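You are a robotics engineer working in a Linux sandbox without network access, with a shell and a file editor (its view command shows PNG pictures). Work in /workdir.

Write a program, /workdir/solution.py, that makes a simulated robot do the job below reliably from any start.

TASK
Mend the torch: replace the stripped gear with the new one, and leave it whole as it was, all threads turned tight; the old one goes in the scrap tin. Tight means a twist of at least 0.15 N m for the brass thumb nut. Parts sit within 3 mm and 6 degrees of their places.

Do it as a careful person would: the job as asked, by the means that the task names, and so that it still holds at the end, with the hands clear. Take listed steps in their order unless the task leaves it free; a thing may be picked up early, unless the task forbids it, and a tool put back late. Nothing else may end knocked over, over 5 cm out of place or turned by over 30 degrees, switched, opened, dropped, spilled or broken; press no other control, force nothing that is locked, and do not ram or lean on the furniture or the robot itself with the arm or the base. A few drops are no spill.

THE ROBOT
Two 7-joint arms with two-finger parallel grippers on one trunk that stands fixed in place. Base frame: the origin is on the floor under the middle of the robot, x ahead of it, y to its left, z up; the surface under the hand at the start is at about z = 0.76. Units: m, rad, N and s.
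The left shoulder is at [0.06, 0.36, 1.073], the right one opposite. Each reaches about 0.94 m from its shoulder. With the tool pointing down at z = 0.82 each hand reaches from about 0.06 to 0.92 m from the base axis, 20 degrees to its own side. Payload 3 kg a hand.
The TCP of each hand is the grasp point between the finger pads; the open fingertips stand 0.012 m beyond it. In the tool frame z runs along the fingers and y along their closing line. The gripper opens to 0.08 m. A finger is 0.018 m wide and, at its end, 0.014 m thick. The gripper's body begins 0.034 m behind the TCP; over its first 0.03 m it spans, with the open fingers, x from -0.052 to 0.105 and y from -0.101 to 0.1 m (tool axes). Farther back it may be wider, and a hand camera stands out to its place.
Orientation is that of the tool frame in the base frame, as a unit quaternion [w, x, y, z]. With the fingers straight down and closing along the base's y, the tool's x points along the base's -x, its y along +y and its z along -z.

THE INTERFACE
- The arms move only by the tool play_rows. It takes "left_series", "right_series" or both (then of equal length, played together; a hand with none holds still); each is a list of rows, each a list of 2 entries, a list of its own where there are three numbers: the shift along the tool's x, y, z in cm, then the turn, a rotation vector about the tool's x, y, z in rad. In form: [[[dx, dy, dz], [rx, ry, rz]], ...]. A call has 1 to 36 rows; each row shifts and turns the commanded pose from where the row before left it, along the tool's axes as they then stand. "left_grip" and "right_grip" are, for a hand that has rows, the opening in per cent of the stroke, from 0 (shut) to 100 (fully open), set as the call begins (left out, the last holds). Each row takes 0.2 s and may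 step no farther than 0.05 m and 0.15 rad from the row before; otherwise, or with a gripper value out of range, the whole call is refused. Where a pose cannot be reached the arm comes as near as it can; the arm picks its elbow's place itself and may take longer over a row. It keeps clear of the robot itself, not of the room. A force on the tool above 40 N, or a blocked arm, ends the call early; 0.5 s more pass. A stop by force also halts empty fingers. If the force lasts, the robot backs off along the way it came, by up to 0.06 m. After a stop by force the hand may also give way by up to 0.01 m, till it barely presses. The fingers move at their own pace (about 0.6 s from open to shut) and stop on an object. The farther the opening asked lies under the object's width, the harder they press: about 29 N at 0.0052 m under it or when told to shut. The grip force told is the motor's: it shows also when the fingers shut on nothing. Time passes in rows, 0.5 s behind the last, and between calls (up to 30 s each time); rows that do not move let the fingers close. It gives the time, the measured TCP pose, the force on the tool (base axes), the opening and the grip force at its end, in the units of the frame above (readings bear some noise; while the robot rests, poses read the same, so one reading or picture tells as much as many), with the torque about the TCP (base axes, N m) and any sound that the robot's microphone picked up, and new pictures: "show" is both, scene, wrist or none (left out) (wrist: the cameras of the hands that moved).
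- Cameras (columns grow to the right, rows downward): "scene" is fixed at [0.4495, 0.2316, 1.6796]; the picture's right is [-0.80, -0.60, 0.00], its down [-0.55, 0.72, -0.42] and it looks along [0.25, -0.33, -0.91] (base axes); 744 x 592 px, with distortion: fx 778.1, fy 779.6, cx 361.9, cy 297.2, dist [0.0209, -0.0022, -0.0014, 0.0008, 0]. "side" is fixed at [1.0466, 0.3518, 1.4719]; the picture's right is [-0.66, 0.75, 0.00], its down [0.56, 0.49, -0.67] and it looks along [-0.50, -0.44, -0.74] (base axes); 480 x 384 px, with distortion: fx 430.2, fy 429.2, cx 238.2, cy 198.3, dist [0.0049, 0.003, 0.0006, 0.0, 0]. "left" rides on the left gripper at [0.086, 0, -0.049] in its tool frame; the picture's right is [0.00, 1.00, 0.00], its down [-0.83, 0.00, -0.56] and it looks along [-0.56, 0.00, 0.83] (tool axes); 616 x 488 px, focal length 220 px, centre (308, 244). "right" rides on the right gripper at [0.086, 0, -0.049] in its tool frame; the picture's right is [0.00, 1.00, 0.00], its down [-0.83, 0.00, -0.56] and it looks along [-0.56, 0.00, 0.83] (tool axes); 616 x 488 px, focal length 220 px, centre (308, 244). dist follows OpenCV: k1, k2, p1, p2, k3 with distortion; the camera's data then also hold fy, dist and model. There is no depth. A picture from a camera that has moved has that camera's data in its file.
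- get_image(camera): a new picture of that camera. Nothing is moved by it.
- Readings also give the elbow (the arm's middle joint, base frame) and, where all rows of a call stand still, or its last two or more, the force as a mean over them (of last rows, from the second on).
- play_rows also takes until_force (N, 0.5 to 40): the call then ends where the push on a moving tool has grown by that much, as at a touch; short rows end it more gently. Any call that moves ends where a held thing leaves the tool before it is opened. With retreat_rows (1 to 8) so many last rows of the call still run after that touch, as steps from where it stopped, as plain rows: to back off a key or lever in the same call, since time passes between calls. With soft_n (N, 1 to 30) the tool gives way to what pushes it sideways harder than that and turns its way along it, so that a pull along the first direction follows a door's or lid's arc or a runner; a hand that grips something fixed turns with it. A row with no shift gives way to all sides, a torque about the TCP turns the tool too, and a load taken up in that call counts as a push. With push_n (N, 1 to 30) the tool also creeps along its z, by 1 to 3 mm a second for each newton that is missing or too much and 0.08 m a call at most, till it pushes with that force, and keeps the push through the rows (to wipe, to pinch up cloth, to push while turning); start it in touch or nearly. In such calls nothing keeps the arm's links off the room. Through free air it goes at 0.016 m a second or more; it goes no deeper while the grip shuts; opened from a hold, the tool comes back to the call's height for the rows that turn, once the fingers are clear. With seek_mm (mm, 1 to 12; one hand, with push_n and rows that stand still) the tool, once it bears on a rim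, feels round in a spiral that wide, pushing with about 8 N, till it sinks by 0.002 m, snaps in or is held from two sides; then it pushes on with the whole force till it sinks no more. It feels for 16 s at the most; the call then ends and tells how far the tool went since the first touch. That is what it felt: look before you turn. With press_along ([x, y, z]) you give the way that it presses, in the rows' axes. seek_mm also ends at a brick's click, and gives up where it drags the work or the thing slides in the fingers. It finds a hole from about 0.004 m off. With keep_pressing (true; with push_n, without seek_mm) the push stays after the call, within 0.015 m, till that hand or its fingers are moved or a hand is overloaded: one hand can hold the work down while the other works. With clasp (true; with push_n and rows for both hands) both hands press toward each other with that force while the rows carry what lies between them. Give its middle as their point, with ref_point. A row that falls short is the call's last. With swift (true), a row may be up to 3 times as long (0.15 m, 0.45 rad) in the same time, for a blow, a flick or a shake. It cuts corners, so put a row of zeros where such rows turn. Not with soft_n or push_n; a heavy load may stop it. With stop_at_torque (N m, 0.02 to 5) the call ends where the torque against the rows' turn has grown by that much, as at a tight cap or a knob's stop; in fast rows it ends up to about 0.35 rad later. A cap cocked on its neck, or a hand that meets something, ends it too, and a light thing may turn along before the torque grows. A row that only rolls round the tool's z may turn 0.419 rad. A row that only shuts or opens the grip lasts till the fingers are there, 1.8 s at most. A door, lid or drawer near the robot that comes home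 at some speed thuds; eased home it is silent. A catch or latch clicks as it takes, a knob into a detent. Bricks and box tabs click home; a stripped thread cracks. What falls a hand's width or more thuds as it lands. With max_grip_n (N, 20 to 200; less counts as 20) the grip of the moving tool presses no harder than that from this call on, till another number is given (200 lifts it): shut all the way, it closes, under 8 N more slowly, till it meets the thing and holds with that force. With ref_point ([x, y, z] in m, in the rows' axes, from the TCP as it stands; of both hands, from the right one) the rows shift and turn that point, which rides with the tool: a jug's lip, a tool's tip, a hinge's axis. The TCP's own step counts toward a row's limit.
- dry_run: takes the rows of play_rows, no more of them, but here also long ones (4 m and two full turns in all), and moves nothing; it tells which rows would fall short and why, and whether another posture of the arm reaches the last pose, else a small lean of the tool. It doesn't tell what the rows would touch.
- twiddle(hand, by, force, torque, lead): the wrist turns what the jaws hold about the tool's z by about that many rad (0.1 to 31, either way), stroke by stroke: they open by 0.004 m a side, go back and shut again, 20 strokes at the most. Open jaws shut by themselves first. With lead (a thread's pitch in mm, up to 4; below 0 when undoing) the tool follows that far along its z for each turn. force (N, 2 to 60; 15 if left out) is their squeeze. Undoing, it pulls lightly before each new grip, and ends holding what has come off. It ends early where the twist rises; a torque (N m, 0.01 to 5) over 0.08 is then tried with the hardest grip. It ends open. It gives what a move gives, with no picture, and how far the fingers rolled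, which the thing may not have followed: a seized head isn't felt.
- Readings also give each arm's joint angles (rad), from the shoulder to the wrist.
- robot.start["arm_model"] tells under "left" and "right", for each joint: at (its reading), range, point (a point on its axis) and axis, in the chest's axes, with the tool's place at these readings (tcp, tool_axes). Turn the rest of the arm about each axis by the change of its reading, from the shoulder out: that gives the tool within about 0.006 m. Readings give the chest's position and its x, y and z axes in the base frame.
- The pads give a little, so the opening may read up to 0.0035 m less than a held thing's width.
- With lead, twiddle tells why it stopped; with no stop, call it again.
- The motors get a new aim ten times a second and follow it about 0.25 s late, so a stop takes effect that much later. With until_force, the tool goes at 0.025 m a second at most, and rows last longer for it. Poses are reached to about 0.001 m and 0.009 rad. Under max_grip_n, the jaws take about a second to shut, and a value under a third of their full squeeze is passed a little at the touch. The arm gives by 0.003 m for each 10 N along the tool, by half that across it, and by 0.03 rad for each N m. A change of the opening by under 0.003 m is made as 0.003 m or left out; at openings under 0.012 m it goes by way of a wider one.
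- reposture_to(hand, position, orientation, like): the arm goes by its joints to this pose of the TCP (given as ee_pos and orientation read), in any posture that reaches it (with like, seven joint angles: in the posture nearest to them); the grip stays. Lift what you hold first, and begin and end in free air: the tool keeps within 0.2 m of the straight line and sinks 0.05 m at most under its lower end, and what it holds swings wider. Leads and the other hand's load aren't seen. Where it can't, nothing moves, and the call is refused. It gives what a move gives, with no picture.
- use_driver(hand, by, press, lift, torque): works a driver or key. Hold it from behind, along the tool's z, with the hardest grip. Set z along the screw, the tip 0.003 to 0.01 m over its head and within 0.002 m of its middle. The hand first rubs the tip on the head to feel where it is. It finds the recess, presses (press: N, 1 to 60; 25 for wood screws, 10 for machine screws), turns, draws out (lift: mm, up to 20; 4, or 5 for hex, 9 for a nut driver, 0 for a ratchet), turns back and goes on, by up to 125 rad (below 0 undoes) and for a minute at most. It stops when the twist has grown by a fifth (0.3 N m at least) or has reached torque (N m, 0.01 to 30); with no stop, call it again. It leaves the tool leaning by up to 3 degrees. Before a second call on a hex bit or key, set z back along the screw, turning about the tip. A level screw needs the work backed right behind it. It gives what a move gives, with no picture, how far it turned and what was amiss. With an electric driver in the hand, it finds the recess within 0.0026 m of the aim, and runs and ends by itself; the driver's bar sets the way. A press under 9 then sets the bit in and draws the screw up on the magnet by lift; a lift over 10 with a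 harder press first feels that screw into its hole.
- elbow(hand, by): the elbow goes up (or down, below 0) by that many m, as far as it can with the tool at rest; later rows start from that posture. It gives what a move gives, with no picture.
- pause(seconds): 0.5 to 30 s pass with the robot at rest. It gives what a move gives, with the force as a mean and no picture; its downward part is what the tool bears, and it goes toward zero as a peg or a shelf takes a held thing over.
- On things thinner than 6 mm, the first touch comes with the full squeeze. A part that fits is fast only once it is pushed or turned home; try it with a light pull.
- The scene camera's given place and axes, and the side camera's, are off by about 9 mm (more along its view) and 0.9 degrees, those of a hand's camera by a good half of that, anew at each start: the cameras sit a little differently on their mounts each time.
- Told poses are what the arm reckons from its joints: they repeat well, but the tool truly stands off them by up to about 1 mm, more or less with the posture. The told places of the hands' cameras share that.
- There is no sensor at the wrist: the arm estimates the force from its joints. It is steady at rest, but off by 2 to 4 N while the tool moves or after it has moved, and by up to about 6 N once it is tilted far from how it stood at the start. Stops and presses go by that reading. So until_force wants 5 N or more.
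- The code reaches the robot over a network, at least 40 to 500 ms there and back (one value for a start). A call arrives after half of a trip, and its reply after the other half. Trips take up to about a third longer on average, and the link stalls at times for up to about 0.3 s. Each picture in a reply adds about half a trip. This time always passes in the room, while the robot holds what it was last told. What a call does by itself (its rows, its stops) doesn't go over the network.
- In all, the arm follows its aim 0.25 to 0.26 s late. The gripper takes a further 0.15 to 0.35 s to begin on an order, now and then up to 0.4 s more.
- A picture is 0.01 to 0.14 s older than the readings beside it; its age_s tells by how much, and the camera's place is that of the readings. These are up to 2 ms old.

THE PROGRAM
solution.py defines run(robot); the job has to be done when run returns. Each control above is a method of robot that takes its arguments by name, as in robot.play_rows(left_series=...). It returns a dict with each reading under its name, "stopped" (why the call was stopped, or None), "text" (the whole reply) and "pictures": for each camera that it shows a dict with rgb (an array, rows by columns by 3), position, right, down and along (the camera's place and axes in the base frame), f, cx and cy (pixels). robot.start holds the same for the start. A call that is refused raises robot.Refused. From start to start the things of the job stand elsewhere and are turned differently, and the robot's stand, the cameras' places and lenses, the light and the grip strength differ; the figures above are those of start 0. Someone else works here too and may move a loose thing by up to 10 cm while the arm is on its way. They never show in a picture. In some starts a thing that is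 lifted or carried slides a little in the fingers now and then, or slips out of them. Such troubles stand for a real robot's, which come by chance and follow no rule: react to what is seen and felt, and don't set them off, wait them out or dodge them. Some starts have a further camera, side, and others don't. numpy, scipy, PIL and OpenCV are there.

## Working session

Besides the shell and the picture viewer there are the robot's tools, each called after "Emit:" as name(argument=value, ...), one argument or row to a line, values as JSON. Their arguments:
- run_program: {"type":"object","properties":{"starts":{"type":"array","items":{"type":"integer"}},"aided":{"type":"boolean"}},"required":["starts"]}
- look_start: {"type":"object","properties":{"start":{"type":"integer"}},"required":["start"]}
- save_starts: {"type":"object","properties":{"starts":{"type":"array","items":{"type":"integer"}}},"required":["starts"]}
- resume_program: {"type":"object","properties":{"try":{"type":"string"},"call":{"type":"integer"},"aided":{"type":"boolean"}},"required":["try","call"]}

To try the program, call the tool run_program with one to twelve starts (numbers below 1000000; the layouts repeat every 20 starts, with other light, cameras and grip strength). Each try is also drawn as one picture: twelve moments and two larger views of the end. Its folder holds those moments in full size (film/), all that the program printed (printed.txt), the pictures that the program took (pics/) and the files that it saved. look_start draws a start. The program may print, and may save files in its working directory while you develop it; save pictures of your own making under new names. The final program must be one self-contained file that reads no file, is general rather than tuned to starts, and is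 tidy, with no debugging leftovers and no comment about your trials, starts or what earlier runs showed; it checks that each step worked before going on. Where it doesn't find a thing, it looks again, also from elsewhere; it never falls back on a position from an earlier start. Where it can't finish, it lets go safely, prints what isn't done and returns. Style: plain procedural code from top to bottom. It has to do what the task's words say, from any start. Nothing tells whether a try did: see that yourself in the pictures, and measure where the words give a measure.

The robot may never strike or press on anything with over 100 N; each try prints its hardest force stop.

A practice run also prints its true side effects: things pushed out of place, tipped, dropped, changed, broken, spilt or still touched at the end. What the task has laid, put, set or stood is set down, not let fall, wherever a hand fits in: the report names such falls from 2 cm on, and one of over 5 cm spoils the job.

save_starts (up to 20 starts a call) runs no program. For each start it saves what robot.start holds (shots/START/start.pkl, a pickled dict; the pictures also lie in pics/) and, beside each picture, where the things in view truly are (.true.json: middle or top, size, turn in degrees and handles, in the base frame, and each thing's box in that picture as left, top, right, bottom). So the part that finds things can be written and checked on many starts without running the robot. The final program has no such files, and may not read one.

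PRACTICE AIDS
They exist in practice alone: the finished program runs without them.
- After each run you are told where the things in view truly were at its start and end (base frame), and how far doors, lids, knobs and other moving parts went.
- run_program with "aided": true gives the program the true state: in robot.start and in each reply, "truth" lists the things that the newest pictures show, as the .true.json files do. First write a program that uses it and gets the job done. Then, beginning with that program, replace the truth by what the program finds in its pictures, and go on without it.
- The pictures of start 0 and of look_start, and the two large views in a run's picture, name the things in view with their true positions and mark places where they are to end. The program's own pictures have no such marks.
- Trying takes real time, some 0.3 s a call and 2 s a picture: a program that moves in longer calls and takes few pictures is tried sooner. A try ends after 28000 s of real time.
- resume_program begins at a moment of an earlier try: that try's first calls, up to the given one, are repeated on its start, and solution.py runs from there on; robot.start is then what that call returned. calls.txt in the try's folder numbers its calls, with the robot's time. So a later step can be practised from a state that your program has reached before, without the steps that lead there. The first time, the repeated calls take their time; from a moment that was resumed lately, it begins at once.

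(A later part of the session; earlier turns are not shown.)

```bash
cd /workdir && cat src/a_geom.py src/b_model.py src/c_vision.py
```

```text
"""Replaces the stripped gear of the torch.

Every thing is modelled as a few boxes and cylinders, whose edges are fitted to the pictures of the hands' cameras.
The left hand works at the torch; the right hand helps where the left one does not reach.
"""
from collections import Counter
from contextlib import suppress
from itertools import product

import cv2
import numpy as np
from scipy.spatial.transform import Rotation

MM = 0.001
TABLE = 0.76
inv = np.linalg.inv


# ---------------------------------------------------------------- poses and solids

def frame(x=0.0, y=0.0, z=0.0, yaw=0.0):
    c, s = np.cos(yaw), np.sin(yaw)
    return np.array([[c, -s, 0, x], [s, c, 0, y], [0, 0, 1, z], [0, 0, 0, 1.0]])


def twist(shift=(0, 0, 0), turn=(0, 0, 0)):
    pose = frame(*shift)
    pose[:3, :3] = Rotation.from_rotvec(turn).as_matrix()
    return pose


NOWHERE = frame(z=-10)
# The ways in which a nut can come to rest, as its pose against the place on which it lies.
UPRIGHT, ON_RIM, UPTURNED = frame(), twist((-0.009, 0, 0.012), (0, np.pi / 2, 0)), twist((0, 0, 0.014), (np.pi, 0, 0))


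def untwist(pose):
    return np.r_[pose[:3, 3], Rotation.from_matrix(pose[:3, :3]).as_rotvec()]


def carry(pose, points):
    return np.asarray(points) @ pose[:3, :3].T + pose[:3, 3]


def yaw_of(pose):
    return np.arctan2(pose[1, 0], pose[0, 0])


def level(pose, height=TABLE):
    return frame(*pose[:2, 3], height, yaw_of(pose))


def posture(pose):
    return UPRIGHT if pose[2, 2] > 0.4 else ON_RIM if pose[2, 2] > -0.4 else UPTURNED


def footing(pose):
    return pose @ inv(posture(pose))


def lies_flat(pose):
    return footing(pose)[2, 2] > 0.99 and footing(pose)[2, 3] < TABLE + 0.005


def settled(pose):
    return level(footing(pose)) @ posture(pose) if lies_flat(pose) else pose


def raised(pose, height):
    return frame(z=height) @ pose


def distance(one, other):
    return np.linalg.norm(one[:3, 3] - other[:3, 3])


def wrap(angle):
    return (angle + np.pi) % (2 * np.pi) - np.pi


def unit(vectors):
    return vectors / (np.linalg.norm(vectors, axis=-1, keepdims=True) + 1e-12)


def box(colour, x0, x1, y0, y1, z0, z1, is_round=False):
    """A solid is (colour, is_round, map from the unit cube or cylinder). Measures are in mm."""
    low, high = np.array([x0, y0, z0]) * MM, np.array([x1, y1, z1]) * MM
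    return colour, is_round, frame(*(low + high) / 2) @ np.diag([*(high - low) / 2, 1])


def rod(colour, x, y, radius, z0, z1):
    return box(colour, x - radius, x + radius, y - radius, y + radius, z0, z1, True)


def barrel(colour, x0, x1, y, z, radius):
    return placed(twist(turn=(0, np.pi / 2, 0)), [rod(colour, -z, y, radius, x0, x1)])[0]


def placed(pose, solids):
    return [(colour, is_round, pose @ shape) for colour, is_round, shape in solids]


def cast(solids, eye, rays):
    """For each ray, the index of the first solid that it meets (-1: none) and how far along that is."""
    first, depth = np.full(len(rays), -1), np.full(len(rays), np.inf)
    with np.errstate(all="ignore"):
        for index, (_, is_round, shape) in enumerate(solids):
            back = inv(shape)
            start, way = carry(back, eye), back[:3, :3] @ rays.T
            one, other = (-1 - start[:, None]) / way, (1 - start[:, None]) / way
            near, far = np.minimum(one, other), np.maximum(one, other)
            if is_round:
                square = way[0] ** 2 + way[1] ** 2
                middle = -(start[:2] @ way[:2]) / square
                half = np.sqrt(middle ** 2 - (start[:2] @ start[:2] - 1) / square)
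                near[0], far[0] = middle - half, middle + half
            near, far = near.max(0), far.min(0)
            hit = (near < far) & (near > 0) & (near < depth)
            first[hit], depth[hit] = index, near[hit]
    return first, depth


def outline(solid, eye, spacing):
    """Points and directions along a solid's edges, and along its two horizons if it is round."""
    _, is_round, shape = solid
    size = 2 * np.linalg.norm(shape[:3, :3], axis=0)
    points, ways = [], []

    def line(through, axis):
        count = int(min(size[axis] / spacing, 40) + 0.5)
        along = np.eye(3)[axis]
        points.append(through + np.outer((2 * np.arange(count) + 1 - count) / max(count, 1), along))
        ways.append(np.tile(along, (count, 1)))

    if is_round:
        angle = np.linspace(0, 2 * np.pi, int(np.pi * size[0] / spacing) + 3, endpoint=False)
        for z in (1, -1)[:1 + int(size[2] > 0.3 * MM)]:
            points.append(np.c_[np.cos(angle), np.sin(angle), 0 * angle + z])
            ways.append(np.c_[-np.sin(angle), np.cos(angle), 0 * angle])
        x, y, _ = carry(inv(shape), eye)
        for side in (-1, 1):
            horizon = np.arctan2(y, x) + side * np.arccos(1 / max(np.hypot(x, y), 1))
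            line([np.cos(horizon), np.sin(horizon), 0], 2)
    else:
        for axis in range(3):
            for corner in ((0, 1, 1), (0, 1, -1), (0, -1, 1), (0, -1, -1)):
                line(np.roll(corner, axis), axis)
    return carry(shape, np.vstack(points)), unit(np.vstack(ways) @ shape[:3, :3].T)


# ---------------------------------------------------------------- what the things look like

COLOURS = {
    "wood": (140, 76, 42), "floor": (125, 110, 92), "paper": (205, 195, 182), "black": (20, 14, 12),
    "grey": (50, 43, 40), "yellow": (202, 148, 28), "red": (170, 27, 16), "tin": (135, 20, 14),
    "steel": (112, 100, 92), "white": (202, 192, 182), "green": (32, 72, 28), "blue": (31, 60, 130),
    "brass": (189, 136, 46), "knurl": (111, 60, 6), "orange": (215, 104, 30), "rust": (75, 14, 3),
    "brown": (115, 66, 33), "umber": (34, 11, 4), "shade": (100, 14, 10),
}
STUDS = (-59.5, 79.5)
AXLE, PIN, DOWELS, KNOB = 26.5, -9.5, -23.5, 34.1
TOOTH = 0.0022


def gear_solids(face, teeth):
    return [rod(teeth, 0, 0, 19.4, 0, 6.7), rod(face, 0, 0, 19.4, 6.7, 6.8), rod(teeth, 0, 0, 7.2, 6.7, 17.8),
            rod(face, 0, 0, 7.2, 17.8, 17.9), rod("black", 0, 0, 2.1, 17.9, 18)]


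def nut_solids(face, rim):
    return [rod("black", 0, 0, 3.7, 0, 0.1), rod(face, 0, 0, 7, 0.1, 0.2), rod(rim, 0, 0, 7, 0.2, 3.9),
            rod(face, 0, 0, 12.6, 3.9, 4), rod(rim, 0, 0, 12.6, 4, 13.8), rod(face, 0, 0, 12.6, 13.8, 13.9),
            rod("black", 0, 0, 3.1, 13.9, 14)]


NUTS = ("head nut", "tail nut")
# Whichever side of a nut faces up is the bright one.
NUT, STANDING_NUT = nut_solids("brass", "knurl"), nut_solids("knurl", "brass")
SOLIDS = {
    "body": [box("black", -94, 92, -35.5, 35.5, 0.5, 10.8), box("yellow", -101, -93.8, -33.3, 33.3, 1, 53),
             barrel("yellow", -110.3, -101, 0, 31, 25.5), barrel("yellow", -135.2, -110.3, 0, 31, 30),
             barrel("black", -145.6, -135.2, 0, 31, 30.2), box("red", -126.1, -115.1, -6.6, 6.6, 58, 63.5),
             box("green", -85.7, -47.7, -28, -13.8, 10, 13.9), barrel("green", -83.3, -45.3, 21.4, 17, 6.8),
             rod("white", -37.5, 0, 8.7, 12, 30), rod("black", -37.5, 0, 2, 30, 30.1),
             rod("steel", PIN, 0, 2, 12, 22.7), rod("black", AXLE, 0, 7, 10, 20), rod("steel", AXLE, 0, 2, 20, 29),
             *[rod("black", x, 0, 5.3, 10, 47.6) for x in STUDS], *[rod("steel", x, 0, 3, 47.6, 63.1) for x in STUDS],
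             *[rod("black", DOWELS, y, 3.9, 10, 30.6) for y in (-25.8, 25.8)],
             *[rod("steel", DOWELS, y, 2.5, 30.6, 36.4) for y in (-25.8, 25.8)]],
    "cover": [box("yellow", -92.4, 92.4, -36, 36, 0, 38.8), box("yellow", -17, 17, -7, 7, 38.8, 51.4),
              rod("yellow", AXLE, 0, 9.3, 38.8, 52.6), *[rod("black", x, 0, 4, 38.8, 38.9) for x in STUDS]],
    "crank": [rod("grey", 0, 0, 9.6, 52.6, 70.9), box("grey", 0, 39.9, -4.6, 4.6, 62, 69.7),
              rod("red", KNOB, 0, 6.6, 69.7, 84.8)],
    "bridge": [box("blue", -19, 19, -31.9, 31.9, 0, 2.4), box("blue", -10.7, 10.7, -5, 5, 2.4, 15),
               *[rod("black", 0, y, 3, 2.4, 2.5) for y in (-25.8, 25.8)]],
    "head nut": NUT,
    "tail nut": NUT,
    "new gear": gear_solids("orange", "rust"),
    "old gear": gear_solids("brown", "umber"),
    "tin": [box("shade", -41, 41, -24.5, 24.5, 2.5, 4), box("shade", -32, 32, -33.5, 33.5, 2.5, 4),
            *[box("tin", x - 1, x + 1, -24.5, 24.5, 2.5, 21) for x in (-41, 41)],
            *[box("tin", -32, 32, y - 1, y + 1, 2.5, 21) for y in (-33.5, 33.5)],
            *[rod("tin", x, y, 10, 2.5, 21) for x in (-32, 32) for y in (-24.5, 24.5)]],
    "leaflet": placed(twist(turn=(0, 0.295, 0)), [box("paper", 0, 3, -210, 210, 0, 303)]),
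    "table": [box("wood", 0, 900, -1500, 0, -25, 0)],
}

# Edges of a finger in the tool frame, y counted from its pad: two ends (mm), sign of the step in brightness, points.
FINGER_EDGES = [
    (7.19, 8.81, 10.94, 6.10, -0.46, 11.60, 1, 8),
    (8.80, 9.29, 6.32, 8.87, 9.38, -6.29, -1, 14),
    (8.47, 7.92, -5.87, -9.90, 7.89, -5.89, -1, 10),
    (-8.73, 7.80, -5.44, -9.30, -0.21, -5.02, -1, 8),
    (-8.87, -0.05, -1.69, -6.93, 0.31, 2.67, -1, 6),
    (8.55, 14.27, 13.21, 9.04, 14.38, -0.48, 0, 12),
    (8.63, 12.62, -0.61, 10.55, 22.94, -18.97, 0, 20),
    (10.67, 25.08, -21.48, 11.01, 24.92, -31.88, 0, 12),
    (-8.84, 7.75, -5.72, -10.13, 15.78, -19.31, 0, 16),
    (-9.98, 11.56, -22.91, -10.33, 11.57, -27.99, 0, 6),
]


# ---------------------------------------------------------------- fitting a model's edges to pictures

FOCAL, CENTRE = 220.4, np.array([307.5, 243.5])
OPPONENT = np.array([[0.3, 0.3, 0.3], [1, -1, 0], [0, 1, -1]], np.float32)
LENS = frame(0.086, 0, -0.0486) @ twist(turn=(0, -0.5972, 0)) @ frame(yaw=np.pi / 2)

where = {}
mount = {"left": LENS, "right": LENS}


def pixels(camera, points):
    seen = carry(inv(camera), points)
    return CENTRE + FOCAL * seen[..., :2] / np.maximum(seen[..., 2:], MM)


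def rays_through(camera, spots):
    return np.c_[(spots - CENTRE) / FOCAL, np.ones(len(spots))] @ camera[:3, :3].T


def sample(image, spots):
    spots = spots.astype(np.float32)
    return cv2.remap(image, spots[..., 0], spots[..., 1], cv2.INTER_CUBIC, borderMode=cv2.BORDER_REPLICATE)


def make_view(hand, rgb, tool, opening):
    image = cv2.GaussianBlur(rgb.astype(np.float32), (0, 0), 0.6) @ OPPONENT.T
    return {"hand": hand, "rgb": rgb, "image": image, "tool": tool, "opening": opening}


def camera_of(view):
    return view["tool"] @ mount[view["hand"]]


def finger_solids(opening):
    half = opening / MM / 2
    finger = [box(None, -9.5, 9.5, half, half + 14.5, -6, 12.3), box(None, -11, 11, half + 7, half + 20, -34, -4),
              box(None, -11, 11, half + 7, half + 26, -34, -12)]
    return finger + placed(frame(yaw=np.pi), finger)


def scenery(view, poses):
    """The solids of the given things and of the hand that took the view, and the owner of each."""
    solids = placed(view["tool"], finger_solids(view["opening"]) + [box(None, -34, 34, -102, 102, -100, -33)])
    owners = ["hand"] * len(solids)
    for name, pose in poses.items():
        solids += placed(pose, STANDING_NUT if name in NUTS and posture(pose) is ON_RIM else SOLIDS[name])
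        owners += [name] * len(SOLIDS[name])
    return solids, np.array(owners)


def across(camera, points, ways):
    spots = pixels(camera, points)
    along = unit(pixels(camera, points + ways * 0.1 * MM) - spots)
    return spots, np.c_[along[:, 1], -along[:, 0]]


def visible_edges(view, names, poses):
    """Edge points of the named things that part two colours in this view, with the colour step across each."""
    camera = camera_of(view)
    eye = camera[:3, 3]
    solids, owners = scenery(view, poses)
    spacing = max(4 * distance(poses[names[0]], camera) / FOCAL, 1.5 * MM)
    pieces = {index: outline(solids[index], eye, spacing) for index in np.flatnonzero(np.isin(owners, names))}
    source = np.concatenate([np.full(len(piece[0]), index) for index, piece in pieces.items()])
    points, ways = (np.vstack(column) for column in zip(*pieces.values()))
    spots, normals = across(camera, points, ways)
    probes = spots + np.array([-2.0, -0.5, 0.5, 2.0])[:, None, None] * normals
    first = cast(solids, eye, rays_through(camera, probes.reshape(-1, 2)))[0].reshape(4, -1)
    palette = np.array([COLOURS.get(solid[0], (np.nan,) * 3) for solid in solids] + [COLOURS["floor"]]) @ OPPONENT.T
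    colour = palette[first]
    step = colour[2] - colour[1]
    keep = (colour[0] == colour[1]).all(1) & (colour[2] == colour[3]).all(1) & (np.linalg.norm(step, axis=1) > 35)
    keep &= (first[1:3] == source).any(0) & (cast(solids, eye, points - eye)[1] > 0.99)
    keep &= (abs(spots - CENTRE) < CENTRE - 4).all(1)
    return points[keep], normals[keep], step[keep], source[keep]


def find_edges(image, spots, normals, steps, reach):
    """How far along its normal each expected colour step lies, and how clear it is (0: not there)."""
    stride = 0.5 if reach < 8 else 1.0
    offsets = np.arange(-reach - 2 * stride, reach + 2.1 * stride, stride)
    profile = sample(image, spots[:, None] + normals[:, None] * offsets[:, None])
    slope, offsets = (profile[:, 2:] - profile[:, :-2]) / (2 * stride), offsets[2:-2]
    size = np.linalg.norm(steps, axis=1)[:, None]
    strength = np.linalg.norm(slope, axis=2)
    match = np.where(size > 0, np.einsum("nsc,nc->ns", slope, unit(steps)), strength)
    before, peak, after = match[:, :-2], match[:, 1:-1], match[:, 2:]
    clarity = np.minimum(peak / np.maximum(0.25 * size, 20), 1) * (peak / (strength[:, 1:-1] + 1e-6)) ** 2
    clarity *= (peak >= before) & (peak > after) & (clarity > 0.2)
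    best = np.arange(len(spots)), np.argmax(clarity * np.exp(-0.5 * (offsets / reach) ** 2), axis=1)
    fine = (after - before)[best] / np.maximum((2 * peak - before - after)[best], 1e-6)
    return offsets[best[1]] + np.clip(fine, -1, 1) * stride / 2, clarity[best]


def adjust(pose, prior, slack, sightings, scale):
    """The pose that best lays the sighted edge points on their edges and stays within slack of the prior."""
    def misses(trial):
        return np.concatenate([((pixels(camera, carry(trial, points)) - found) * normals).sum(1)
                               for camera, points, found, normals, _ in sightings])

    clarity = np.concatenate([sighting[4] for sighting in sightings])
    for _ in range(4):
        miss = misses(pose)
        slopes = np.array([misses(pose @ twist(*nudge.reshape(2, 3))) - miss for nudge in np.eye(6) * 1e-5]) / 1e-5
        weight = clarity / (1 + (miss / scale) ** 2) / max(1, scale) ** 2
        hold = 1 / np.asarray(slack) ** 2
        change = np.linalg.solve((slopes * weight) @ slopes.T + np.diag(hold),
                                 -(slopes * weight) @ miss - hold * untwist(inv(prior) @ pose))
        pose = pose @ twist(change[:3], change[3:])
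    return pose, np.mean((abs(misses(pose)) < max(1.5, 2.25 * scale)) & (clarity > 0))


def fit(views, names, guess, slack, reaches=(12, 6, 3, 2)):
    """Fits things that move as one; guess is the pose of the first. Gives its pose and the share of edges found."""
    riders = {name: inv(where[names[0]]) @ where[name] for name in names[1:]}
    nearest = min(distance(camera_of(view), guess) for view in views)
    pose, share = guess, 0.0
    for reach in np.maximum(reaches, TOOTH * FOCAL / nearest if "gear" in names[0] else 0):
        poses = {**where, names[0]: pose, **{name: pose @ offset for name, offset in riders.items()}}
        sightings = []
        for view in views:
            points, normals, steps, _ = visible_edges(view, names, poses)
            if len(points) >= 10:
                spots = pixels(camera_of(view), points)
                offsets, clarity = find_edges(view["image"], spots, normals, steps, reach)
                found = spots + normals * offsets[:, None]
                sightings.append((camera_of(view), carry(inv(pose), points), found, normals, clarity))
        if not sightings:
            return guess, 0.0
        pose, share = adjust(pose, guess, slack, sightings, reach / 3)
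    return pose, share
```

```bash
cd /workdir && cat src/d_find.py src/e_plan.py
```

```text
# ---------------------------------------------------------------- calibration and search

def finger_edges(opening):
    """Points on the edges of both fingers in the tool frame, with the direction and colour step of each."""
    points, ways, steps = [], [], []
    for *ends, sign, count in FINGER_EDGES:
        start, end = np.reshape(ends, (2, 3)) * MM + [0, opening / 2, 0]
        for side in (-1, 1):
            points.append(np.linspace(start, end, count + 2)[1:-1] * [1, side, 1])
            ways.append(np.tile(unit(end - start) * [1, side, 1], (count, 1)))
            steps.append(np.tile(np.array([90.0, 20, 12]) * -side * sign, (count, 1)))
    return np.vstack(points), np.vstack(ways), np.vstack(steps)


def likely_lenses(views):
    """Of many places where the camera might sit on the hand, those that put the fingers on the strongest edges."""
    shifts = (np.array(list(np.ndindex(25, 25, 17))) - [12, 12, 8]) * [0.0015, 0.0015, 0.003] @ LENS[:3, :3].T
    score = 0
    for view in views:
        points, ways, steps = finger_edges(view["opening"])
        spots, aside = pixels(LENS, points - shifts[:, None]), 2.5 * across(LENS, points, ways)[1]
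        brightness = cv2.GaussianBlur(view["image"][..., 0], (0, 0), 1.2)
        change = sample(brightness, spots + aside) - sample(brightness, spots - aside)
        score += np.clip(np.where(steps[:, 0], change * np.sign(steps[:, 0]), abs(change) / 2), -40, 40).sum(1)
    return [frame(*shifts[index]) @ LENS for index in np.argsort(-score)[:12]]


def calibrate(hand, views):
    """Finds how the camera really sits on the hand from where the fingers show. Gives the share of edges found."""
    def settle(lens):
        for reach in (5, 3, 3, 2, 2):
            sightings = []
            for view in views:
                points, ways, steps = finger_edges(view["opening"])
                spots, normals = across(lens, points, ways)
                offsets, clarity = find_edges(view["image"], spots, normals, steps, reach)
                sightings.append((np.eye(4), points, spots + normals * offsets[:, None], normals, clarity))
            seen, share = adjust(inv(lens), inv(LENS), [0.01] * 3 + [0.012] * 3, sightings, reach / 4)
            lens = inv(seen)
        return lens, share

    mount[hand], share = max(map(settle, likely_lenses(views)), key=lambda result: result[1])
    return share


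CELL = 0.004
GRID = np.stack(np.meshgrid(np.arange(0.4, 1.15, CELL), np.arange(-0.7, 0.8, CELL), indexing="ij"), axis=-1)


def from_above(views, height, hidden_by):
    """A picture of the plane at a height over the table, made up of the nearest views, and which cells it shows."""
    points = np.dstack([GRID, np.full(GRID.shape[:2], TABLE + height)])
    picture, nearest = np.zeros(points.shape, np.float32), np.full(GRID.shape[:2], 0.6)
    for view in views:
        camera = camera_of(view)
        spots, rays = pixels(camera, points), points - camera[:3, 3]
        length = np.linalg.norm(rays, axis=2)
        seen = (abs(spots - CENTRE) < CENTRE).all(2) & (length < nearest)
        seen[seen] = cast(scenery(view, hidden_by)[0], camera[:3, 3], rays[seen])[1] > 1
        picture[seen] = sample(cv2.GaussianBlur(view["rgb"], (0, 0), 1), spots)[seen]
        nearest[seen] = length[seen]
    return picture, nearest < 0.6


def border(before, after):
    """The longest straight border from one kind of cell to the other down the rows: its row at each column."""
    before, after = (cv2.erode(np.uint8(kind), np.ones((3, 1))) > 0 for kind in (before, after))
    rows, columns = np.nonzero(before[:-6] & after[6:])
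    best, line = 40, None
    for slope in np.linspace(-0.3, 0.3, 121):
        offset = rows - slope * columns + 200
        votes = np.convolve(np.bincount(np.int32(offset + 0.5), minlength=3), np.ones(3), "same")
        if votes.max() > best:
            on_line = abs(offset - votes.argmax()) < 3
            best, line = votes.max(), np.polyfit(columns[on_line], rows[on_line] + 3, 1)
    return None if line is None else np.polyval(line, np.arange(before.shape[1]))


def find_furniture(views):
    """Finds the table's near left corner and the leaflet that stands behind the work."""
    picture, seen = from_above(views, 0, {})
    brightness = picture.sum(2) + 1
    redness, yellowness = np.moveaxis(-np.diff(picture, axis=2), 2, 0) / brightness
    wood = seen & (redness > 0.14) & (yellowness < 0.24)
    pale = seen & (redness < 0.125) & (yellowness < 0.14) & (brightness > 150)
    (x0, y0), ys = GRID[0, 0], GRID[0, :, 1]
    front, end, foot = border(pale, wood), border(wood.T, pale.T), border(wood, pale)
    if front is not None:
        left = ys[-1] if end is None else y0 + CELL * end[int(np.clip(front.mean() + 20, 0, len(end) - 1))]
        where["table"] = frame(x0 + CELL * np.interp(left, ys, front), left, TABLE, np.arctan(front[0] - front[1]))
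    if foot is not None:
        seeds = [frame(x0 + CELL * row, y, TABLE, np.arctan(foot[0] - foot[1])) for row, y in zip(foot[::12], ys[::12])]
        fits = [fit(views, ["leaflet"], seed, [0.01, 0.05, MM, MM, 0.02, 0.03], (16, 8, 4)) for seed in seeds]
        pose, share = max(fits, key=lambda result: result[1])
        if share > 0.5:
            where["leaflet"] = pose


# How to search for a thing: the colour, height and width of its main patch, and how many turns of 30 degrees to try.
LOOKS = {"body": ("yellow", 0.04, 0.06, 12), "cover": ("yellow", 0.035, 0.06, 12), "tin": ("tin", 0.012, 0.06, 6),
         "bridge": ("blue", 0.004, 0.035, 6), "new gear": ("orange", 0.007, 0.034, 0),
         "old gear": ("umber", 0.006, 0.04, 0), "head nut": ("yellow", 0.014, 0.024, 0),
         "tail nut": ("yellow", 0.014, 0.024, 0)}


def resting(name, guess):
    """How far a thing on the table may be from a fair guess, in shift and turn."""
    if posture(guess) is ON_RIM:
        return [0.0001, 0.03, 0.03, 0.5, 0.002, 0.001]
    return [0.03, 0.03, 0.0015, 0.006, 0.006, 0.5] if LOOKS[name][3] else [0.03, 0.03, 0.0001, 0.002, 0.002, 0.001]


def ways_up(name, pose):
    """A thing's pose and, for a nut, the other poses in which it could lie there."""
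    lies = [UPRIGHT, UPTURNED] + [frame(yaw=turn) @ ON_RIM for turn in TURNS[::4]]
    return [footing(pose) @ lie for lie in lies] if name in NUTS else [pose]


def is_vacant(pose, others):
    """Whether a thing can be at a pose, which it can't where another one already is."""
    core = footing(pose) @ box(None, -6, 6, -6, 6, 6.5, 7.5)[2]
    return all(gap(core[None], place @ SHAPES[name]) > 0 for name, place in others.items())


def in_sight(view, name, pose, others):
    """The part of a thing that would show in a view, neither cut off nor hidden by the hand or by other things."""
    camera = camera_of(view)
    eye = camera[:3, 3]
    points = np.vstack([outline(solid, eye, 0.01)[0] for solid in placed(pose, SOLIDS[name])])
    clear = cast(scenery(view, others)[0], eye, points - eye)[1] > 1
    return np.mean(clear & (abs(pixels(camera, points) - CENTRE) < CENTRE).all(1))


def patch_contrast(tint, seen, width):
    """For each cell, how much a patch of that width stands out from what lies around it."""
    middle, around = (cv2.blur(tint * seen, (size, size)) / (cv2.blur(np.float32(seen), (size, size)) + 0.1)
                      for size in (int(width / CELL), int(3 * width / CELL)))
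    return middle - around


def rim_contrast(tint, seen, width):
    """For each cell, how clearly a disc of that width stands out on all sides, which a shadow doesn't."""
    tint, total = np.where(seen, tint, np.nan), 0
    for turn in TURNS:
        way = np.array([np.cos(turn), np.sin(turn)])
        inner, outer = (np.roll(tint, np.int32(np.round(way * (width / 2 / CELL + off))), (0, 1))
                        for off in (-0.7, 1.2))
        total += np.nan_to_num(np.tanh((inner - outer) / 15))
    return total


def search(views, names):
    """Looks on the table for things that move as one, round their last place if they have been seen before.
    Gives the first one's pose and the share found."""
    colour, height, width, turns = LOOKS[names[0]]
    others = {name: pose for name, pose in where.items() if name not in (*names, "table")}
    picture, seen = from_above(views, height, others)
    x, y, _ = np.moveaxis(carry(inv(where["table"]), np.dstack([GRID, 0 * seen])), 2, 0)
    seen &= (x > 0.004) & (x < 0.36) & (y < -0.004)
    tint = picture @ OPPONENT.T @ unit(OPPONENT @ np.subtract(COLOURS[colour], COLOURS["wood"]))
    contrast = (patch_contrast if turns else rim_contrast)(tint, seen, width) * seen
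    last = where.get(names[0], NOWHERE)
    if last[2, 3] > 0:
        contrast *= np.linalg.norm(GRID - last[:2, 3], axis=2) < 0.16
    best = np.eye(4), 0.0
    for _ in range(8 if turns else 100):
        if contrast.max() < 2 or best[1] > 0.85:
            break
        spot = GRID[np.unravel_index(contrast.argmax(), contrast.shape)]
        contrast[np.linalg.norm(GRID - spot, axis=2) < (width if turns else 0.007)] = 0
        seed = frame(*spot, TABLE, yaw_of(footing(last)))
        view = max(views, key=lambda view: in_sight(view, names[0], seed, others) / distance(camera_of(view), seed))
        for guess in [seed @ frame(yaw=turn * np.pi / 6) for turn in range(turns)] or ways_up(names[0], seed):
            slack = resting(names[0], guess)
            pose, _ = fit([view], names, guess, slack, (20, 12, 6) if turns else (6, 4))
            pose, share = fit([view], names, level(footing(pose)) @ posture(pose), slack, (4, 2))
            share *= min(in_sight(view, names[0], pose, others) / 0.6, 1) * is_vacant(pose, others)
            best = max(best, (pose, share), key=lambda result: result[1])
    return best


# ---------------------------------------------------------------- room and reach

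DOWN = np.diag([-1.0, 1, -1, 1])
SIDE = {"left": 1, "right": -1}
AMPLE, SCANT, HOVER = 0.01, 0.003, 0.05
SHAPES = {name: np.array([solid[2] for solid in solids]) for name, solids in SOLIDS.items()}
HAND = np.array([solid[2] for solid in finger_solids(0.032) + [
    box(None, -52, 35, -102, 102, -130, -34), box(None, 30, 106, -30, 30, -110, -34),
    box(None, -58, 58, -58, 58, -330, -130)]])

# Where each part sits in the torch.
SEATS = {"body": frame(), "old gear": frame(PIN * MM, 0, 0.012), "new gear": frame(PIN * MM, 0, 0.012),
         "bridge": frame(DOWELS * MM, 0, 0.031), "cover": frame(0, 0, 0.012), "crank": frame(AXLE * MM, 0, 0.012),
         "head nut": frame(STUDS[0] * MM, 0, 0.051), "tail nut": frame(STUDS[1] * MM, 0, 0.051)}
ROUND = NUTS + ("old gear", "new gear")

# How each part is gripped, in mm: the TCP's x and z in the part, the opening to come with, the opening once shut.
GRIPS = {"head nut": (0, 17.5, 32, 23.5), "tail nut": (0, 17.5, 32, 23.5), "old gear": (0, 22, 24, 12.3),
         "new gear": (0, 22, 24, 12.3), "bridge": (0, 21, 19, 10.5), "cover": (-4, 54.5, 28, 13.5),
         "crank": (0, 69, 32, 19.2)}
LEANS = np.arange(-7, 4) / 10
TURNS = np.arange(24) * np.pi / 12
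SWING = 1.65

torch = [name for name in SEATS if name != "new gear"]


def with_riders(name):
    return ["cover", "crank"] if name == "cover" else [name]


def group(name):
    """The things that now move as one with the named thing, the leading one first."""
    return list(torch) if name in torch else with_riders(name)


def seat_of(name):
    return where["body"] @ SEATS.get(name, frame(x=10))


def in_tin(name):
    return name == "old gear" and distance(where[name], where["tin"]) < 0.03


def detach(names):
    torch[:] = [name for name in torch if name not in names]


def relocate(names, pose):
    change = pose @ inv(where[names[0]])
    for name in names:
        where[name] = change @ where[name]


def bulk(names):
    return np.concatenate([where[name] @ SHAPES[name] for name in names])


def obstacles(ignored=()):
    names = [name for name in where if name not in (*ignored, "table")]
    return bulk(names) if names else NOWHERE[None]


def gap(ones, others):
    """A lower bound on the distance between two sets of boxes; below 0 where they may overlap."""
    def apart(ones, others):
        half = np.linalg.norm(ones[:, :3, :3], axis=1)
        local = abs(inv(ones)[:, None, :3] @ others[None])
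        return ((local[..., 3] - 1 - local[..., :3].sum(3)) * half[:, None]).max(2)

    return np.maximum(apart(ones, others), apart(others, ones).T).min()


def shoulder(hand):
    return np.array([0.06, 0.36 * SIDE[hand], 1.073])


def middle_heading(hand, pose):
    x, y, _ = pose[:3, 3] - shoulder(hand)
    return np.arctan2(y, x) - 0.8 * SIDE[hand]


def heading(hand, pose):
    """The hand's yaw, counted on from the middle of its wrist's range."""
    middle = middle_heading(hand, pose)
    return middle + wrap(yaw_of(pose @ DOWN) - middle)


def spare_reach(hand, pose):
    wrist, axis = carry(pose, [0, 0, -0.2104]) - shoulder(hand), pose[:3, 2]
    wrist -= 0.088 * unit(wrist - (wrist @ axis) * axis)
    return min(0.714 - np.linalg.norm(wrist), 0.1 * (2.85 - abs(heading(hand, pose) - middle_heading(hand, pose))))


def room(hand, pose, blocks):
    """How far a pose of the hand is from touching something or from being out of reach."""
    spare, heights = spare_reach(hand, pose), (pose @ HAND)[-3:, 2]
    over_table = min(heights[:, 3] - abs(heights[:, :3]).sum(1)) - TABLE
    return spare if spare < -0.02 else min(spare, over_table, gap(pose @ HAND, blocks))


def grip_on(name, pose, turn=0.0, lean=0.0):
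    """The hand's pose for gripping a part that stands at pose."""
    x, z = np.array(GRIPS[name][:2]) * MM
    tips = footing(pose) @ frame(x, 0, z - 0.012 + 0.006 * abs(lean), turn)
    if tips[2, 2] > 0.99:
        tips = level(tips, tips[2, 3])
    return tips @ twist(turn=(0, -lean, 0)) @ frame(z=0.012) @ DOWN


def best_grip(hand, name, pose, lean=0.0, either_way=False, ignored=()):
    """The room that the best grip on a loose part at pose leaves, and the hand's turn against the part for it."""
    blocks = obstacles([*with_riders(name), *ignored])
    turns = TURNS if name in ROUND and posture(pose) is not ON_RIM else TURNS[::12] if either_way else TURNS[:1]

    def merit(turn):
        grip = grip_on(name, pose, turn, lean)
        spare = min(room(hand, grip, blocks), room(hand, raised(grip, HOVER), blocks), 2 * AMPLE)
        return spare - 0.0002 * abs(heading(hand, grip) + 0.8 * SIDE[hand]), turn

    return max(map(merit, turns))


def on_table(shapes):
    """How far the boxes stay from the table's front edge and left end, and before the line of the leaflet's foot."""
    local = inv(where["table"]) @ shapes
    low, high = (local[:, :2, 3] + side * abs(local[:, :2, :3]).sum(2) for side in (-1, 1))
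    depth = (inv(where["table"]) @ where["leaflet"])[0, 3] if "leaflet" in where else 0.25
    return min(low[:, 0].min(), -high[:, 1].max(), depth + 0.01 - high[:, 0].max())


def work_poses(body):
    """Poses that the left hand has to take at a torch that lies at body."""
    poses = [grip_on(name, body @ SEATS[name]) for name in ("new gear", "bridge", "cover")]
    poses += [grip_on("crank", body @ SEATS["crank"], turn) for turn in np.linspace(0, SWING, 5)]
    return poses + [grip_on(nut, body @ SEATS[nut], yaw - yaw_of(body)) for nut in NUTS for yaw in (-1.1, 0, 1.1)]


def displacement(place):
    """How far the torch lies from a place, measured at its nuts."""
    return max(distance(level(place) @ SEATS[nut], level(where["body"]) @ SEATS[nut]) for nut in NUTS)


def best_torch_place():
    """The nearest place for the torch that gives the left hand room and reach for the work."""
    blocks = obstacles(torch + ["new gear"])

    def merit(place):
        shapes = place @ SHAPES["body"]
        rooms = np.minimum([room("left", pose, blocks) for pose in work_poses(place)], 0.02)
        worst = min(rooms[:8].min(), rooms[9::3].min(), gap(shapes, blocks), on_table(shapes) + 0.025)
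        away = displacement(place)
        return worst + 0.3 * (rooms.mean() + rooms.min()) - 0.06 * away - 0.002 * (away > MM)

    shifts = [(x, y) for x, y in product(np.arange(-6, 7) * 0.009, repeat=2) if np.hypot(x, y) < 0.056]
    places = [frame(*shift) @ where["body"] @ frame(yaw=turn) for shift in shifts for turn in (-0.2, 0, 0.2)]
    return max(places, key=merit)


def shortfall(spare):
    """The detour that it is worth to get ample room instead."""
    return 6000 * (AMPLE - spare) ** 2


def free_spot(hand, name, near, turn=0.0, lean=0.0, kept_free=()):
    """A place on the table where a hand with this grip can set a part down and the left hand take it upright.
    Gives the room there and the part's pose."""
    blocks = obstacles(with_riders(name))
    taken = np.concatenate([blocks, *kept_free])
    shapes = inv(where[name]) @ bulk(with_riders(name))
    spots = carry(where["table"], list(product(np.arange(0.03, 0.28, 0.015), np.arange(-0.03, -0.9, -0.02), [0])))

    def detour(spot):
        stretch = np.linalg.norm((spot - shoulder("left"))[:2])
        inset = carry(inv(where["table"]), spot)[0]
        return np.linalg.norm(spot[:2] - near[:2, 3]) + 0.7 * max(stretch - 0.7, 0) + 1.5 * max(0.07 - inset, 0)

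    checks = [lambda pose: min(spare_reach(hand, grip_on(name, pose, turn, lean)), on_table(pose @ shapes) - 0.01),
              lambda pose: gap(pose @ shapes, taken) - 0.005,
              lambda pose: room(hand, grip_on(name, pose, turn, lean), blocks),
              lambda pose: AMPLE if (hand, turn, lean) == ("left", 0, 0) else best_grip("left", name, pose)[0]]
    least, best = np.inf, None
    for spot in sorted(spots, key=detour):
        for yaw in TURNS[::2]:
            pose, spare = frame(*spot, yaw), AMPLE
            cost = detour(spot) + 0.02 * abs(wrap(yaw - yaw_of(where[name])))
            for check in checks:
                if cost + shortfall(spare) < least:
                    spare = min(spare, check(pose))
            if cost + shortfall(spare) < least:
                least, best = cost + shortfall(spare), (spare, pose)
    return best
```

```bash
cd /workdir && cat src/f_move.py src/g_handle.py
```

```text
# ---------------------------------------------------------------- moving and looking

STILL = [[0, 0, 0], [0, 0, 0]]
# Ways round an obstacle: how much higher, how much nearer to the robot, and what parts of the turn are made halfway.
# Where the whole turn is made there, the hand stands upright for it.
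DETOURS = sorted(product(np.arange(0, 0.2, 0.012), (0, 0.04, 0.08, 0.16, 0.24), ([0.5], [0], [1], [0, 1])),
                 key=lambda way: way[0] + way[1])
RESTS = {hand: frame(0.45, 0.45 * side, 1.03) @ DOWN for hand, side in SIDE.items()}
EASY_POSTURE = [0, 0.3, 0, 2, 0, 1, 0]
TOO_FAR = "out of reach"

state = {}
tool = {}
held = {"left": {}, "right": {}}
lens_offsets = {"left": [], "right": []}


class Stuck(Exception):
    pass


def set_tool(hand, pose):
    tool[hand] = pose
    where.update({name: pose @ offset for name, offset in held[hand].items()})


def note(reply):
    state["reply"] = reply
    for hand in SIDE:
        w, x, y, z = reply[hand + "_orientation"]
        set_tool(hand, twist(reply[hand + "_ee_pos"], Rotation.from_quat([x, y, z, w]).as_rotvec()))


def width(hand):
    return state["reply"][hand + "_grip_width"]


def play(hand, rows, opening=None, **options):
    """Plays rows for one hand and tells why they ended early, or None."""
    if opening is not None:
        options[hand + "_grip"] = opening / 0.08 * 100
    for first in range(0, len(rows), 36):
        reply = state["robot"].play_rows(**{hand + "_series": rows[first:first + 36]}, **options)
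        note(reply)
        if reply["stopped"] or TOO_FAR in reply["text"]:
            return reply["stopped"] or TOO_FAR
    return None


def set_fingers(hand, opening, **options):
    play(hand, [STILL], opening, **options)


def look(hand):
    play(hand, [STILL], show="wrist")
    picture = state["reply"]["pictures"][hand]
    axes = np.transpose([picture[axis] for axis in ("right", "down", "along")])
    camera = twist(picture["position"], Rotation.from_matrix(axes).as_rotvec())
    lens_offsets[hand].append(untwist(inv(tool[hand] @ LENS) @ camera))
    set_tool(hand, camera @ inv(LENS @ twist(*np.mean(lens_offsets[hand], axis=0).reshape(2, 3))))
    return make_view(hand, picture["rgb"], tool[hand], width(hand))


def between(hand, start, end, step):
    """Poses along the straight way from start to end, without start, turning within the wrist's range."""
    start, end = (np.r_[pose[:3, 3], heading(hand, pose), untwist(inv(level(pose @ DOWN)) @ pose @ DOWN)[3:]]
                  for pose in (start, end))
    count = int(max(np.linalg.norm((end - start)[:3]) / step, np.linalg.norm((end - start)[3:]) / 0.13)) + 1
    return [frame(*way[:4]) @ twist(turn=way[4:]) @ DOWN for way in np.linspace(start, end, count + 1)[1:]]


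def route(hand, corners, step):
    return corners[:1] + [pose for leg in zip(corners, corners[1:]) for pose in between(hand, *leg, step)]


def move(hand, *targets, step=0.02, **options):
    poses = route(hand, [tool[hand], *targets], step)
    changes = [untwist(inv(one) @ other) for one, other in zip(poses, poses[1:])]
    return play(hand, [[list(change[:3] * 100), list(change[3:])] for change in changes], **options)


def feel(hand, target):
    """Moves slowly until the hand is there, or has touched something twice."""
    if move(hand, target, step=0.004, until_force=7) and distance(tool[hand], target) > 0.004:
        move(hand, target, step=0.004, until_force=7)


def roll(hand, angle, rate=0.4, rise=0.0, **options):
    """Turns the hand about its own axis, counterclockwise as seen from above, once it has risen or begun to push."""
    count = int(abs(angle) / rate) + 1
    first = [[[0, 0, -100 * rise], [0, 0, 0]]] if rise else [STILL] * 3 * ("push_n" in options)
    return play(hand, first + [[[0, 0, 0], [0, 0, -angle / count]]] * count, **options)


def sweep(hand, target):
    """Goes through free air by the joints, which also unwinds the arm."""
    x, y, z, w = Rotation.from_matrix(target[:3, :3]).as_quat()
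    note(state["robot"].reposture_to(hand=hand, position=list(target[:3, 3]), orientation=[w, x, y, z],
                                     like=EASY_POSTURE))


def clear_way(hand, target):
    """The corners of a way up, over and down to target, as low as leaves the hand and its load clear."""
    blocks = obstacles(held[hand])
    moving = np.concatenate([HAND] + [offset @ SHAPES[name] for name, offset in held[hand].items()])
    best = -np.inf, None
    for rise, back, parts in DETOURS:
        top = max(tool[hand][2, 3], target[2, 3]) + rise
        first, last = (raised(pose, top - pose[2, 3]) for pose in (tool[hand], target))
        straight = np.array(route(hand, [first, last], 0.02))
        middles = straight[np.int32(np.multiply(parts, len(straight) - 1))]
        if len(parts) > 1:
            middles = np.array([level(pose @ DOWN) @ DOWN for pose in middles])
        middles[:, :3, 3] = (first + last)[:3, 3] / 2 - [back, 0, 0]
        way = [first, *middles, last]
        clearance = min(min(gap(pose @ moving, blocks), spare_reach(hand, pose) + 0.012)
                        for pose in route(hand, way, 0.02))
        best = max(best, (clearance - 0.02 * (rise + back), way), key=lambda option: option[0])
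        if best[0] > 0.007:
            break
    return best[1] + [target]


def travel(hand, target, **options):
    """Takes a hand to target, by way of its resting place if the arm gets stuck. The other hand makes way first."""
    other = "right" if hand == "left" else "left"
    if target is not RESTS[hand] and distance(tool[other], RESTS[other]) > 0.03:
        travel(other, RESTS[other])
        sweep(other, RESTS[other])
    step = 0.02 if held[hand] else 0.03
    trouble = move(hand, *clear_way(hand, target), step=step, **options)
    if trouble == TOO_FAR and distance(tool[hand], target) > 0.02:
        move(hand, frame(*0.12 * unit(shoulder(hand)[:2] - tool[hand][:2, 3]), 0.08) @ tool[hand])
        sweep(hand, RESTS[hand])
        trouble = move(hand, *clear_way(hand, target), step=step)
    return trouble


# ---------------------------------------------------------------- finding, taking and setting down

# The share of a thing's edges that must show for it to count as seen: beyond doubt, anywhere, where it was expected.
PLAIN, SURE, FAIR = 0.8, 0.6, 0.42

failed_grips = Counter()


def over_edge(y, ahead):
    """A place high over the table's front edge."""
    edge = carry(where["table"], [0, y - where["table"][1, 3], 0])[0] if "table" in where else 0.5
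    return frame(edge + ahead, y, 1.0)


def overlook(hand, y, ahead=0.0, **options):
    pose = over_edge(y, ahead) @ DOWN
    while spare_reach(hand, pose) < 0.015 and distance(pose, frame(*shoulder(hand))) > 0.5:
        pose[:2, 3] += 0.01 * unit(shoulder(hand)[:2] - pose[:2, 3])
    travel(hand, pose, **options)
    return look(hand)


def survey():
    """Calibrates the hands' cameras and finds the table, the leaflet, the torch, the tin and the new gear."""
    where.update({name: NOWHERE @ SEATS[name] for name in torch})
    find_furniture([overlook("left", 0.3)])
    for ahead, aside in ((0.01, 0), (0.05, 0.06), (-0.04, -0.06)):
        views, calibrated = [], True
        for hand, ys in (("right", (-0.3, -0.16, -0.02)), ("left", (0.06, 0.22, 0.38))):
            views += [overlook(hand, y + aside, ahead, opening=opening) for y, opening in zip(ys, (0.075, 0.05, 0.03))]
            calibrated &= calibrate(hand, views[-3:]) > 0.75
        find_furniture(views)
        missing = ["body", "tin", "new gear"]
        for name in list(missing) if "table" in where else []:
            pose, share = search(views, group(name))
            if share > SURE:
                where.setdefault(name, pose)
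                relocate(group(name), pose)
                missing.remove(name)
        if calibrated and not missing and "leaflet" in where:
            return
    if missing or not calibrated:
        raise Stuck("not seen: " + ", ".join(missing or ["the fingers"]))


def search_fallen(hand, names):
    """Looks from two places for a part that may be back in its seat, or lie on other things and aslant, near where
    it was last. Gives its pose and the share found."""
    name, start = names[0], tool[hand]
    views = []
    for back, rise in ((0, 0.03), (0.07, 0.05)):
        move(hand, frame(-back, 0, rise) @ start)
        views.append(look(hand))
    others = {thing: pose for thing, pose in where.items() if thing not in names}
    ground = [solid for thing, pose in others.items() for solid in placed(pose, SOLIDS[thing])]
    last, seat = level(where[name]), seat_of(name)
    guesses = [seat] if distance(last, level(seat)) < 0.04 else []
    shifts = sorted(product(np.arange(-5, 6) * max(LOOKS[name][2] / 3, 0.01), repeat=2), key=np.linalg.norm)
    for shift, turn in product(shifts[:97], [0]) if name in ROUND else product(shifts[:61], [0, -0.4, 0.4, -0.8, 0.8]):
        above = frame(*shift, 0.1) @ last @ frame(yaw=turn)
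        drop = min(cast(ground, above[:3, 3], np.array([[0, 0, -1.0]]))[1][0], 0.1)
        guesses += ways_up(name, raised(above, -drop))
    best = where[name], 0.0
    for guess in guesses:
        slack = np.maximum(resting(name, guess), [0.02, 0.02, 0.02, 0.3, 0.3, 0])
        pose, share = fit(views, [name], guess, slack, (24, 16, 10, 6, 3, 2)[name in ROUND:])
        if guess is not seat:
            share *= min(min(in_sight(view, name, pose, others) for view in views) / 0.5, 1)
            share *= (0.8 + 0.2 * footing(pose)[2, 2]) * (name == "cover" or is_vacant(pose, others))
        best = max(best, (settled(pose), share), key=lambda result: result[1])
        if best[1] > PLAIN:
            break
    return best


def find(hand, name, fallen=False):
    """Sees where a thing now is, from elsewhere if need be. Tells whether it was where it was thought."""
    names, start = group(name), tool[hand]
    before = settled(where[names[0]])
    if fallen:
        pose, share = search_fallen(hand, names)
    else:
        view = look(hand)
        tries = product(ways_up(names[0], before), ((6, 3, 2), (24, 12, 6, 3, 2)))
        pose, share = max((fit([view], names, guess, resting(names[0], guess), reaches) for guess, reaches in tries),
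                          key=lambda result: result[1])
        if share > (FAIR if distance(pose, before) < 0.004 else SURE):
            relocate(names, pose)
            return distance(pose, before) < 0.012
        pose, share = search([view], names) if lies_flat(before) else search_fallen(hand, names)
    for aside, ahead in ((0, 0.03), (0.1, 0), (-0.1, 0), (0.22, 0), (-0.22, 0), (0, 0.07)):
        if share <= (PLAIN if lies_flat(pose) else SURE):
            sighting = search([overlook(hand, before[1, 3] + aside, ahead)], names)
            pose, share = max((pose, share), sighting, key=lambda result: result[1])
    if share <= SURE:
        raise Stuck(f"the {names[0]} is nowhere to be seen")
    if names[0] == "bridge" and abs(wrap(yaw_of(pose) - yaw_of(before))) > np.pi / 2:
        pose = pose @ frame(yaw=np.pi)
    relocate(names, pose)
    if names[0] not in torch and distance(level(pose), level(seat_of(names[0]))) < 0.004:
        torch.extend(names)
    if fallen or distance(pose, before) > 0.006:
        return False
    travel(hand, start)
    return True


def take_stock(hand, view):
    """Finds the loose things again that should show in a view but have been moved. Tells whether there were any."""
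    def is_gone(name):
        pose, names = where[name], group(name)
        others = {thing: place for thing, place in where.items() if thing not in (*names, "table")}
        return (distance(level(pose), level(view["tool"])) < 0.25 and in_sight(view, name, pose, others) > 0.7
                and fit([view], names, pose, resting(name, pose), (6, 3, 2))[1] < FAIR / 2)

    gone = [name for name in LOOKS if name not in (*torch, *held[hand]) and not in_tin(name) and is_gone(name)]
    for name in gone:
        find(hand, name)
    return bool(gone)


def shut_on(hand, name):
    """Shuts the fingers and tells whether they have stopped on the part."""
    set_fingers(hand, 0, max_grip_n=20 if "gear" in name else 36)
    return abs(width(hand) - GRIPS[name][3] * MM) < 0.0025


def release(hand, name):
    set_fingers(hand, GRIPS[name][2] * MM)
    held[hand] = {}
    move(hand, raised(tool[hand], HOVER), step=0.012)


def grasp(hand, name, turn=0.0, lean=0.0):
    """Comes over a part, looks at it once more and grips it. Tells whether that worked."""
    travel(hand, raised(grip_on(name, where[name], turn, lean), HOVER), opening=GRIPS[name][2] * MM)
    if not find(hand, name):
        return False
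    grip = grip_on(name, where[name], turn, lean)
    closing = grip[:3, 1]
    move(hand, frame(*0.03 * unit([0, 0, 1] - closing[2] * closing)) @ grip, step=0.008)
    feel(hand, grip)
    if distance(tool[hand], grip) < 0.003 and shut_on(hand, name):
        failed_grips.clear()
        return True
    failed_grips[hand, lean] += 1
    release(hand, name)
    take_stock(hand, look(hand))
    return False


def hold(hand, names):
    held[hand] = {name: inv(tool[hand]) @ where[name] for name in names}


def still_held(hand, view):
    """Sees how the load sits in the fingers. If it has slipped out, finds it again and tells False."""
    names = list(held[hand])
    name = names[0]
    if view["opening"] < 0.6 * GRIPS[name][3] * MM:
        held[hand] = {}
        set_fingers(hand, GRIPS[name][2] * MM)
        find(hand, name, fallen=True)
        return False
    slack = [0.0001, 0.0001, 0.002, 0.002, 0.01, 0.001] if name in ROUND else [0.002, 0.001, 0.002, 0.01, 0.05, 0.02]
    pose, share = fit([view], [name], where[name], slack)
    if share > SURE:
        relocate(names, pose)
        hold(hand, names)
    return True


def lift(hand, name):
    """Lifts the gripped part straight off the table or out of the torch. Tells whether it has come along."""
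    names = with_riders(name)
    height = STATIONS[name][0][0] * MM if name in torch else 0.02
    detach(names)
    hold(hand, names)
    move(hand, raised(tool[hand], height), step=0.005)
    return still_held(hand, look(hand))


def set_down(hand, name, goal):
    """Carries the load to goal and sets it down, unless it slips out or finds the place changed. Tells if it did."""
    goal = goal @ posture(DOWN @ held[hand][name])
    travel(hand, raised(goal @ inv(held[hand][name]), 0.03))
    view = look(hand)
    if not still_held(hand, view) or take_stock(hand, view):
        return False
    feel(hand, raised(goal @ inv(held[hand][name]), -0.002))
    if (where[name] - goal)[2, 3] > 0.006:
        take_stock(hand, overlook(hand, goal[1, 3], 0.05))
        return False
    release(hand, name)
    return True


def lay_aside(hand, name, near, turn=0.0, lean=0.0, kept_free=()):
    """Sets the load down on a free spot of the table. Tells whether it stayed in the fingers till then."""
    for attempt in range(4):
        spare, spot = free_spot(hand, name, near, turn, lean, kept_free)
        if spare < -0.01:
            break
        done = set_down(hand, name, spot)
        if not held[hand]:
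            return done
        if attempt:
            kept_free = [*kept_free, spot @ SHAPES[name]]
    raise Stuck(f"there is no room on the table for the {name}")


def ways_to_grip(name):
    """Ways to grip a loose part as (room, turn, hand, lean), the plainest first and those that have failed last."""
    ways = []
    for hand, lean in product(SIDE, LEANS):
        spare, turn = best_grip(hand, name, where[name], lean, True)
        if failed_grips[hand, lean]:
            spare = min(spare, 0) - 0.004 * failed_grips[hand, lean]
        ways.append((spare, turn, hand, lean))
    return sorted(ways, key=lambda way: 0.005 * abs(way[3]) + 0.001 * (way[2] == "right") - min(way[0], 0.005))


def bring_near(name, near, kept_free=()):
    """Tries to move a loose part, with either hand, to where the left hand can take it upright from the table.
    A nut that stands on its rim is set down with the hand at another lean, so that it comes to lie flat."""
    standing = posture(where[name]) is ON_RIM
    for least, (spare, turn, hand, lean) in product((SCANT, -0.003, -0.008), ways_to_grip(name)):
        last_lean = lean if not standing else LEANS[0] if lean > -0.2 else LEANS[-1]
        if spare > least - SCANT and free_spot(hand, name, near, turn, last_lean, kept_free)[0] > least:
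            break
    else:
        raise Stuck(f"the {name} lies where no hand can get at it")
    if grasp(hand, name, turn, lean) and lift(hand, name):
        if standing:
            held[hand][name] = inv(grip_on(name, frame(), turn, last_lean))
        lay_aside(hand, name, near, turn, last_lean, kept_free)


def handy(name):
    """Whether the left hand can take a loose part as it lies."""
    pose = where[name]
    return lies_flat(pose) and posture(pose) is not ON_RIM and best_grip("left", name, pose)[0] > SCANT


def turn_over(nut):
    """Rights a nut that the left hand holds upside down: the right hand takes it by its top and sets it down."""
    near, meeting = where[nut], over_edge(0, 0.09)
    travel("left", meeting @ DOWN)
    if not still_held("left", look("left")):
        return
    sweep("left", meeting @ twist(turn=(-np.pi / 2, 0, 0)) @ frame(yaw=np.pi / 4) @ DOWN)
    grip = where[nut] @ grip_on(nut, frame(), np.pi / 2)
    sweep("right", grip @ frame(z=-0.12))
    move("right", grip @ frame(z=-0.025), opening=0.04)
    feel("right", grip)
    if shut_on("right", nut):
        held["left"], held["right"] = {}, {nut: inv(grip_on(nut, frame()))}
    holder, free = ("left", "right") if held["left"] else ("right", "left")
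    set_fingers(free, 0.04)
    move(free, tool[free] @ frame(z=-0.12))
    sweep(free, RESTS[free])
    sweep(holder, meeting @ DOWN)
    if still_held(holder, look(holder)):
        lay_aside(holder, nut, near)


def pick(name):
    """Takes a part into the left hand, upright and the way round in which it goes into the torch."""
    for _ in range(10):
        if name in held["left"]:
            return
        if name not in torch:
            if not handy(name):
                bring_near(name, where[name])
                continue
            turn = best_grip("left", name, where[name])[1]
            where[name] = footing(where[name]) @ frame(yaw=turn) @ posture(where[name])
        if grasp("left", name) and lift("left", name) and posture(where[name]) is UPTURNED:
            turn_over(name)
    raise Stuck(f"the {name} could not be picked up")


def park(name, near, kept_free=()):
    """Takes a part and lays it on the table, out of the way."""
    for _ in range(6):
        pick(name)
        if lay_aside("left", name, near, kept_free=kept_free):
            return
    raise Stuck(f"the {name} keeps slipping out of the fingers")
```

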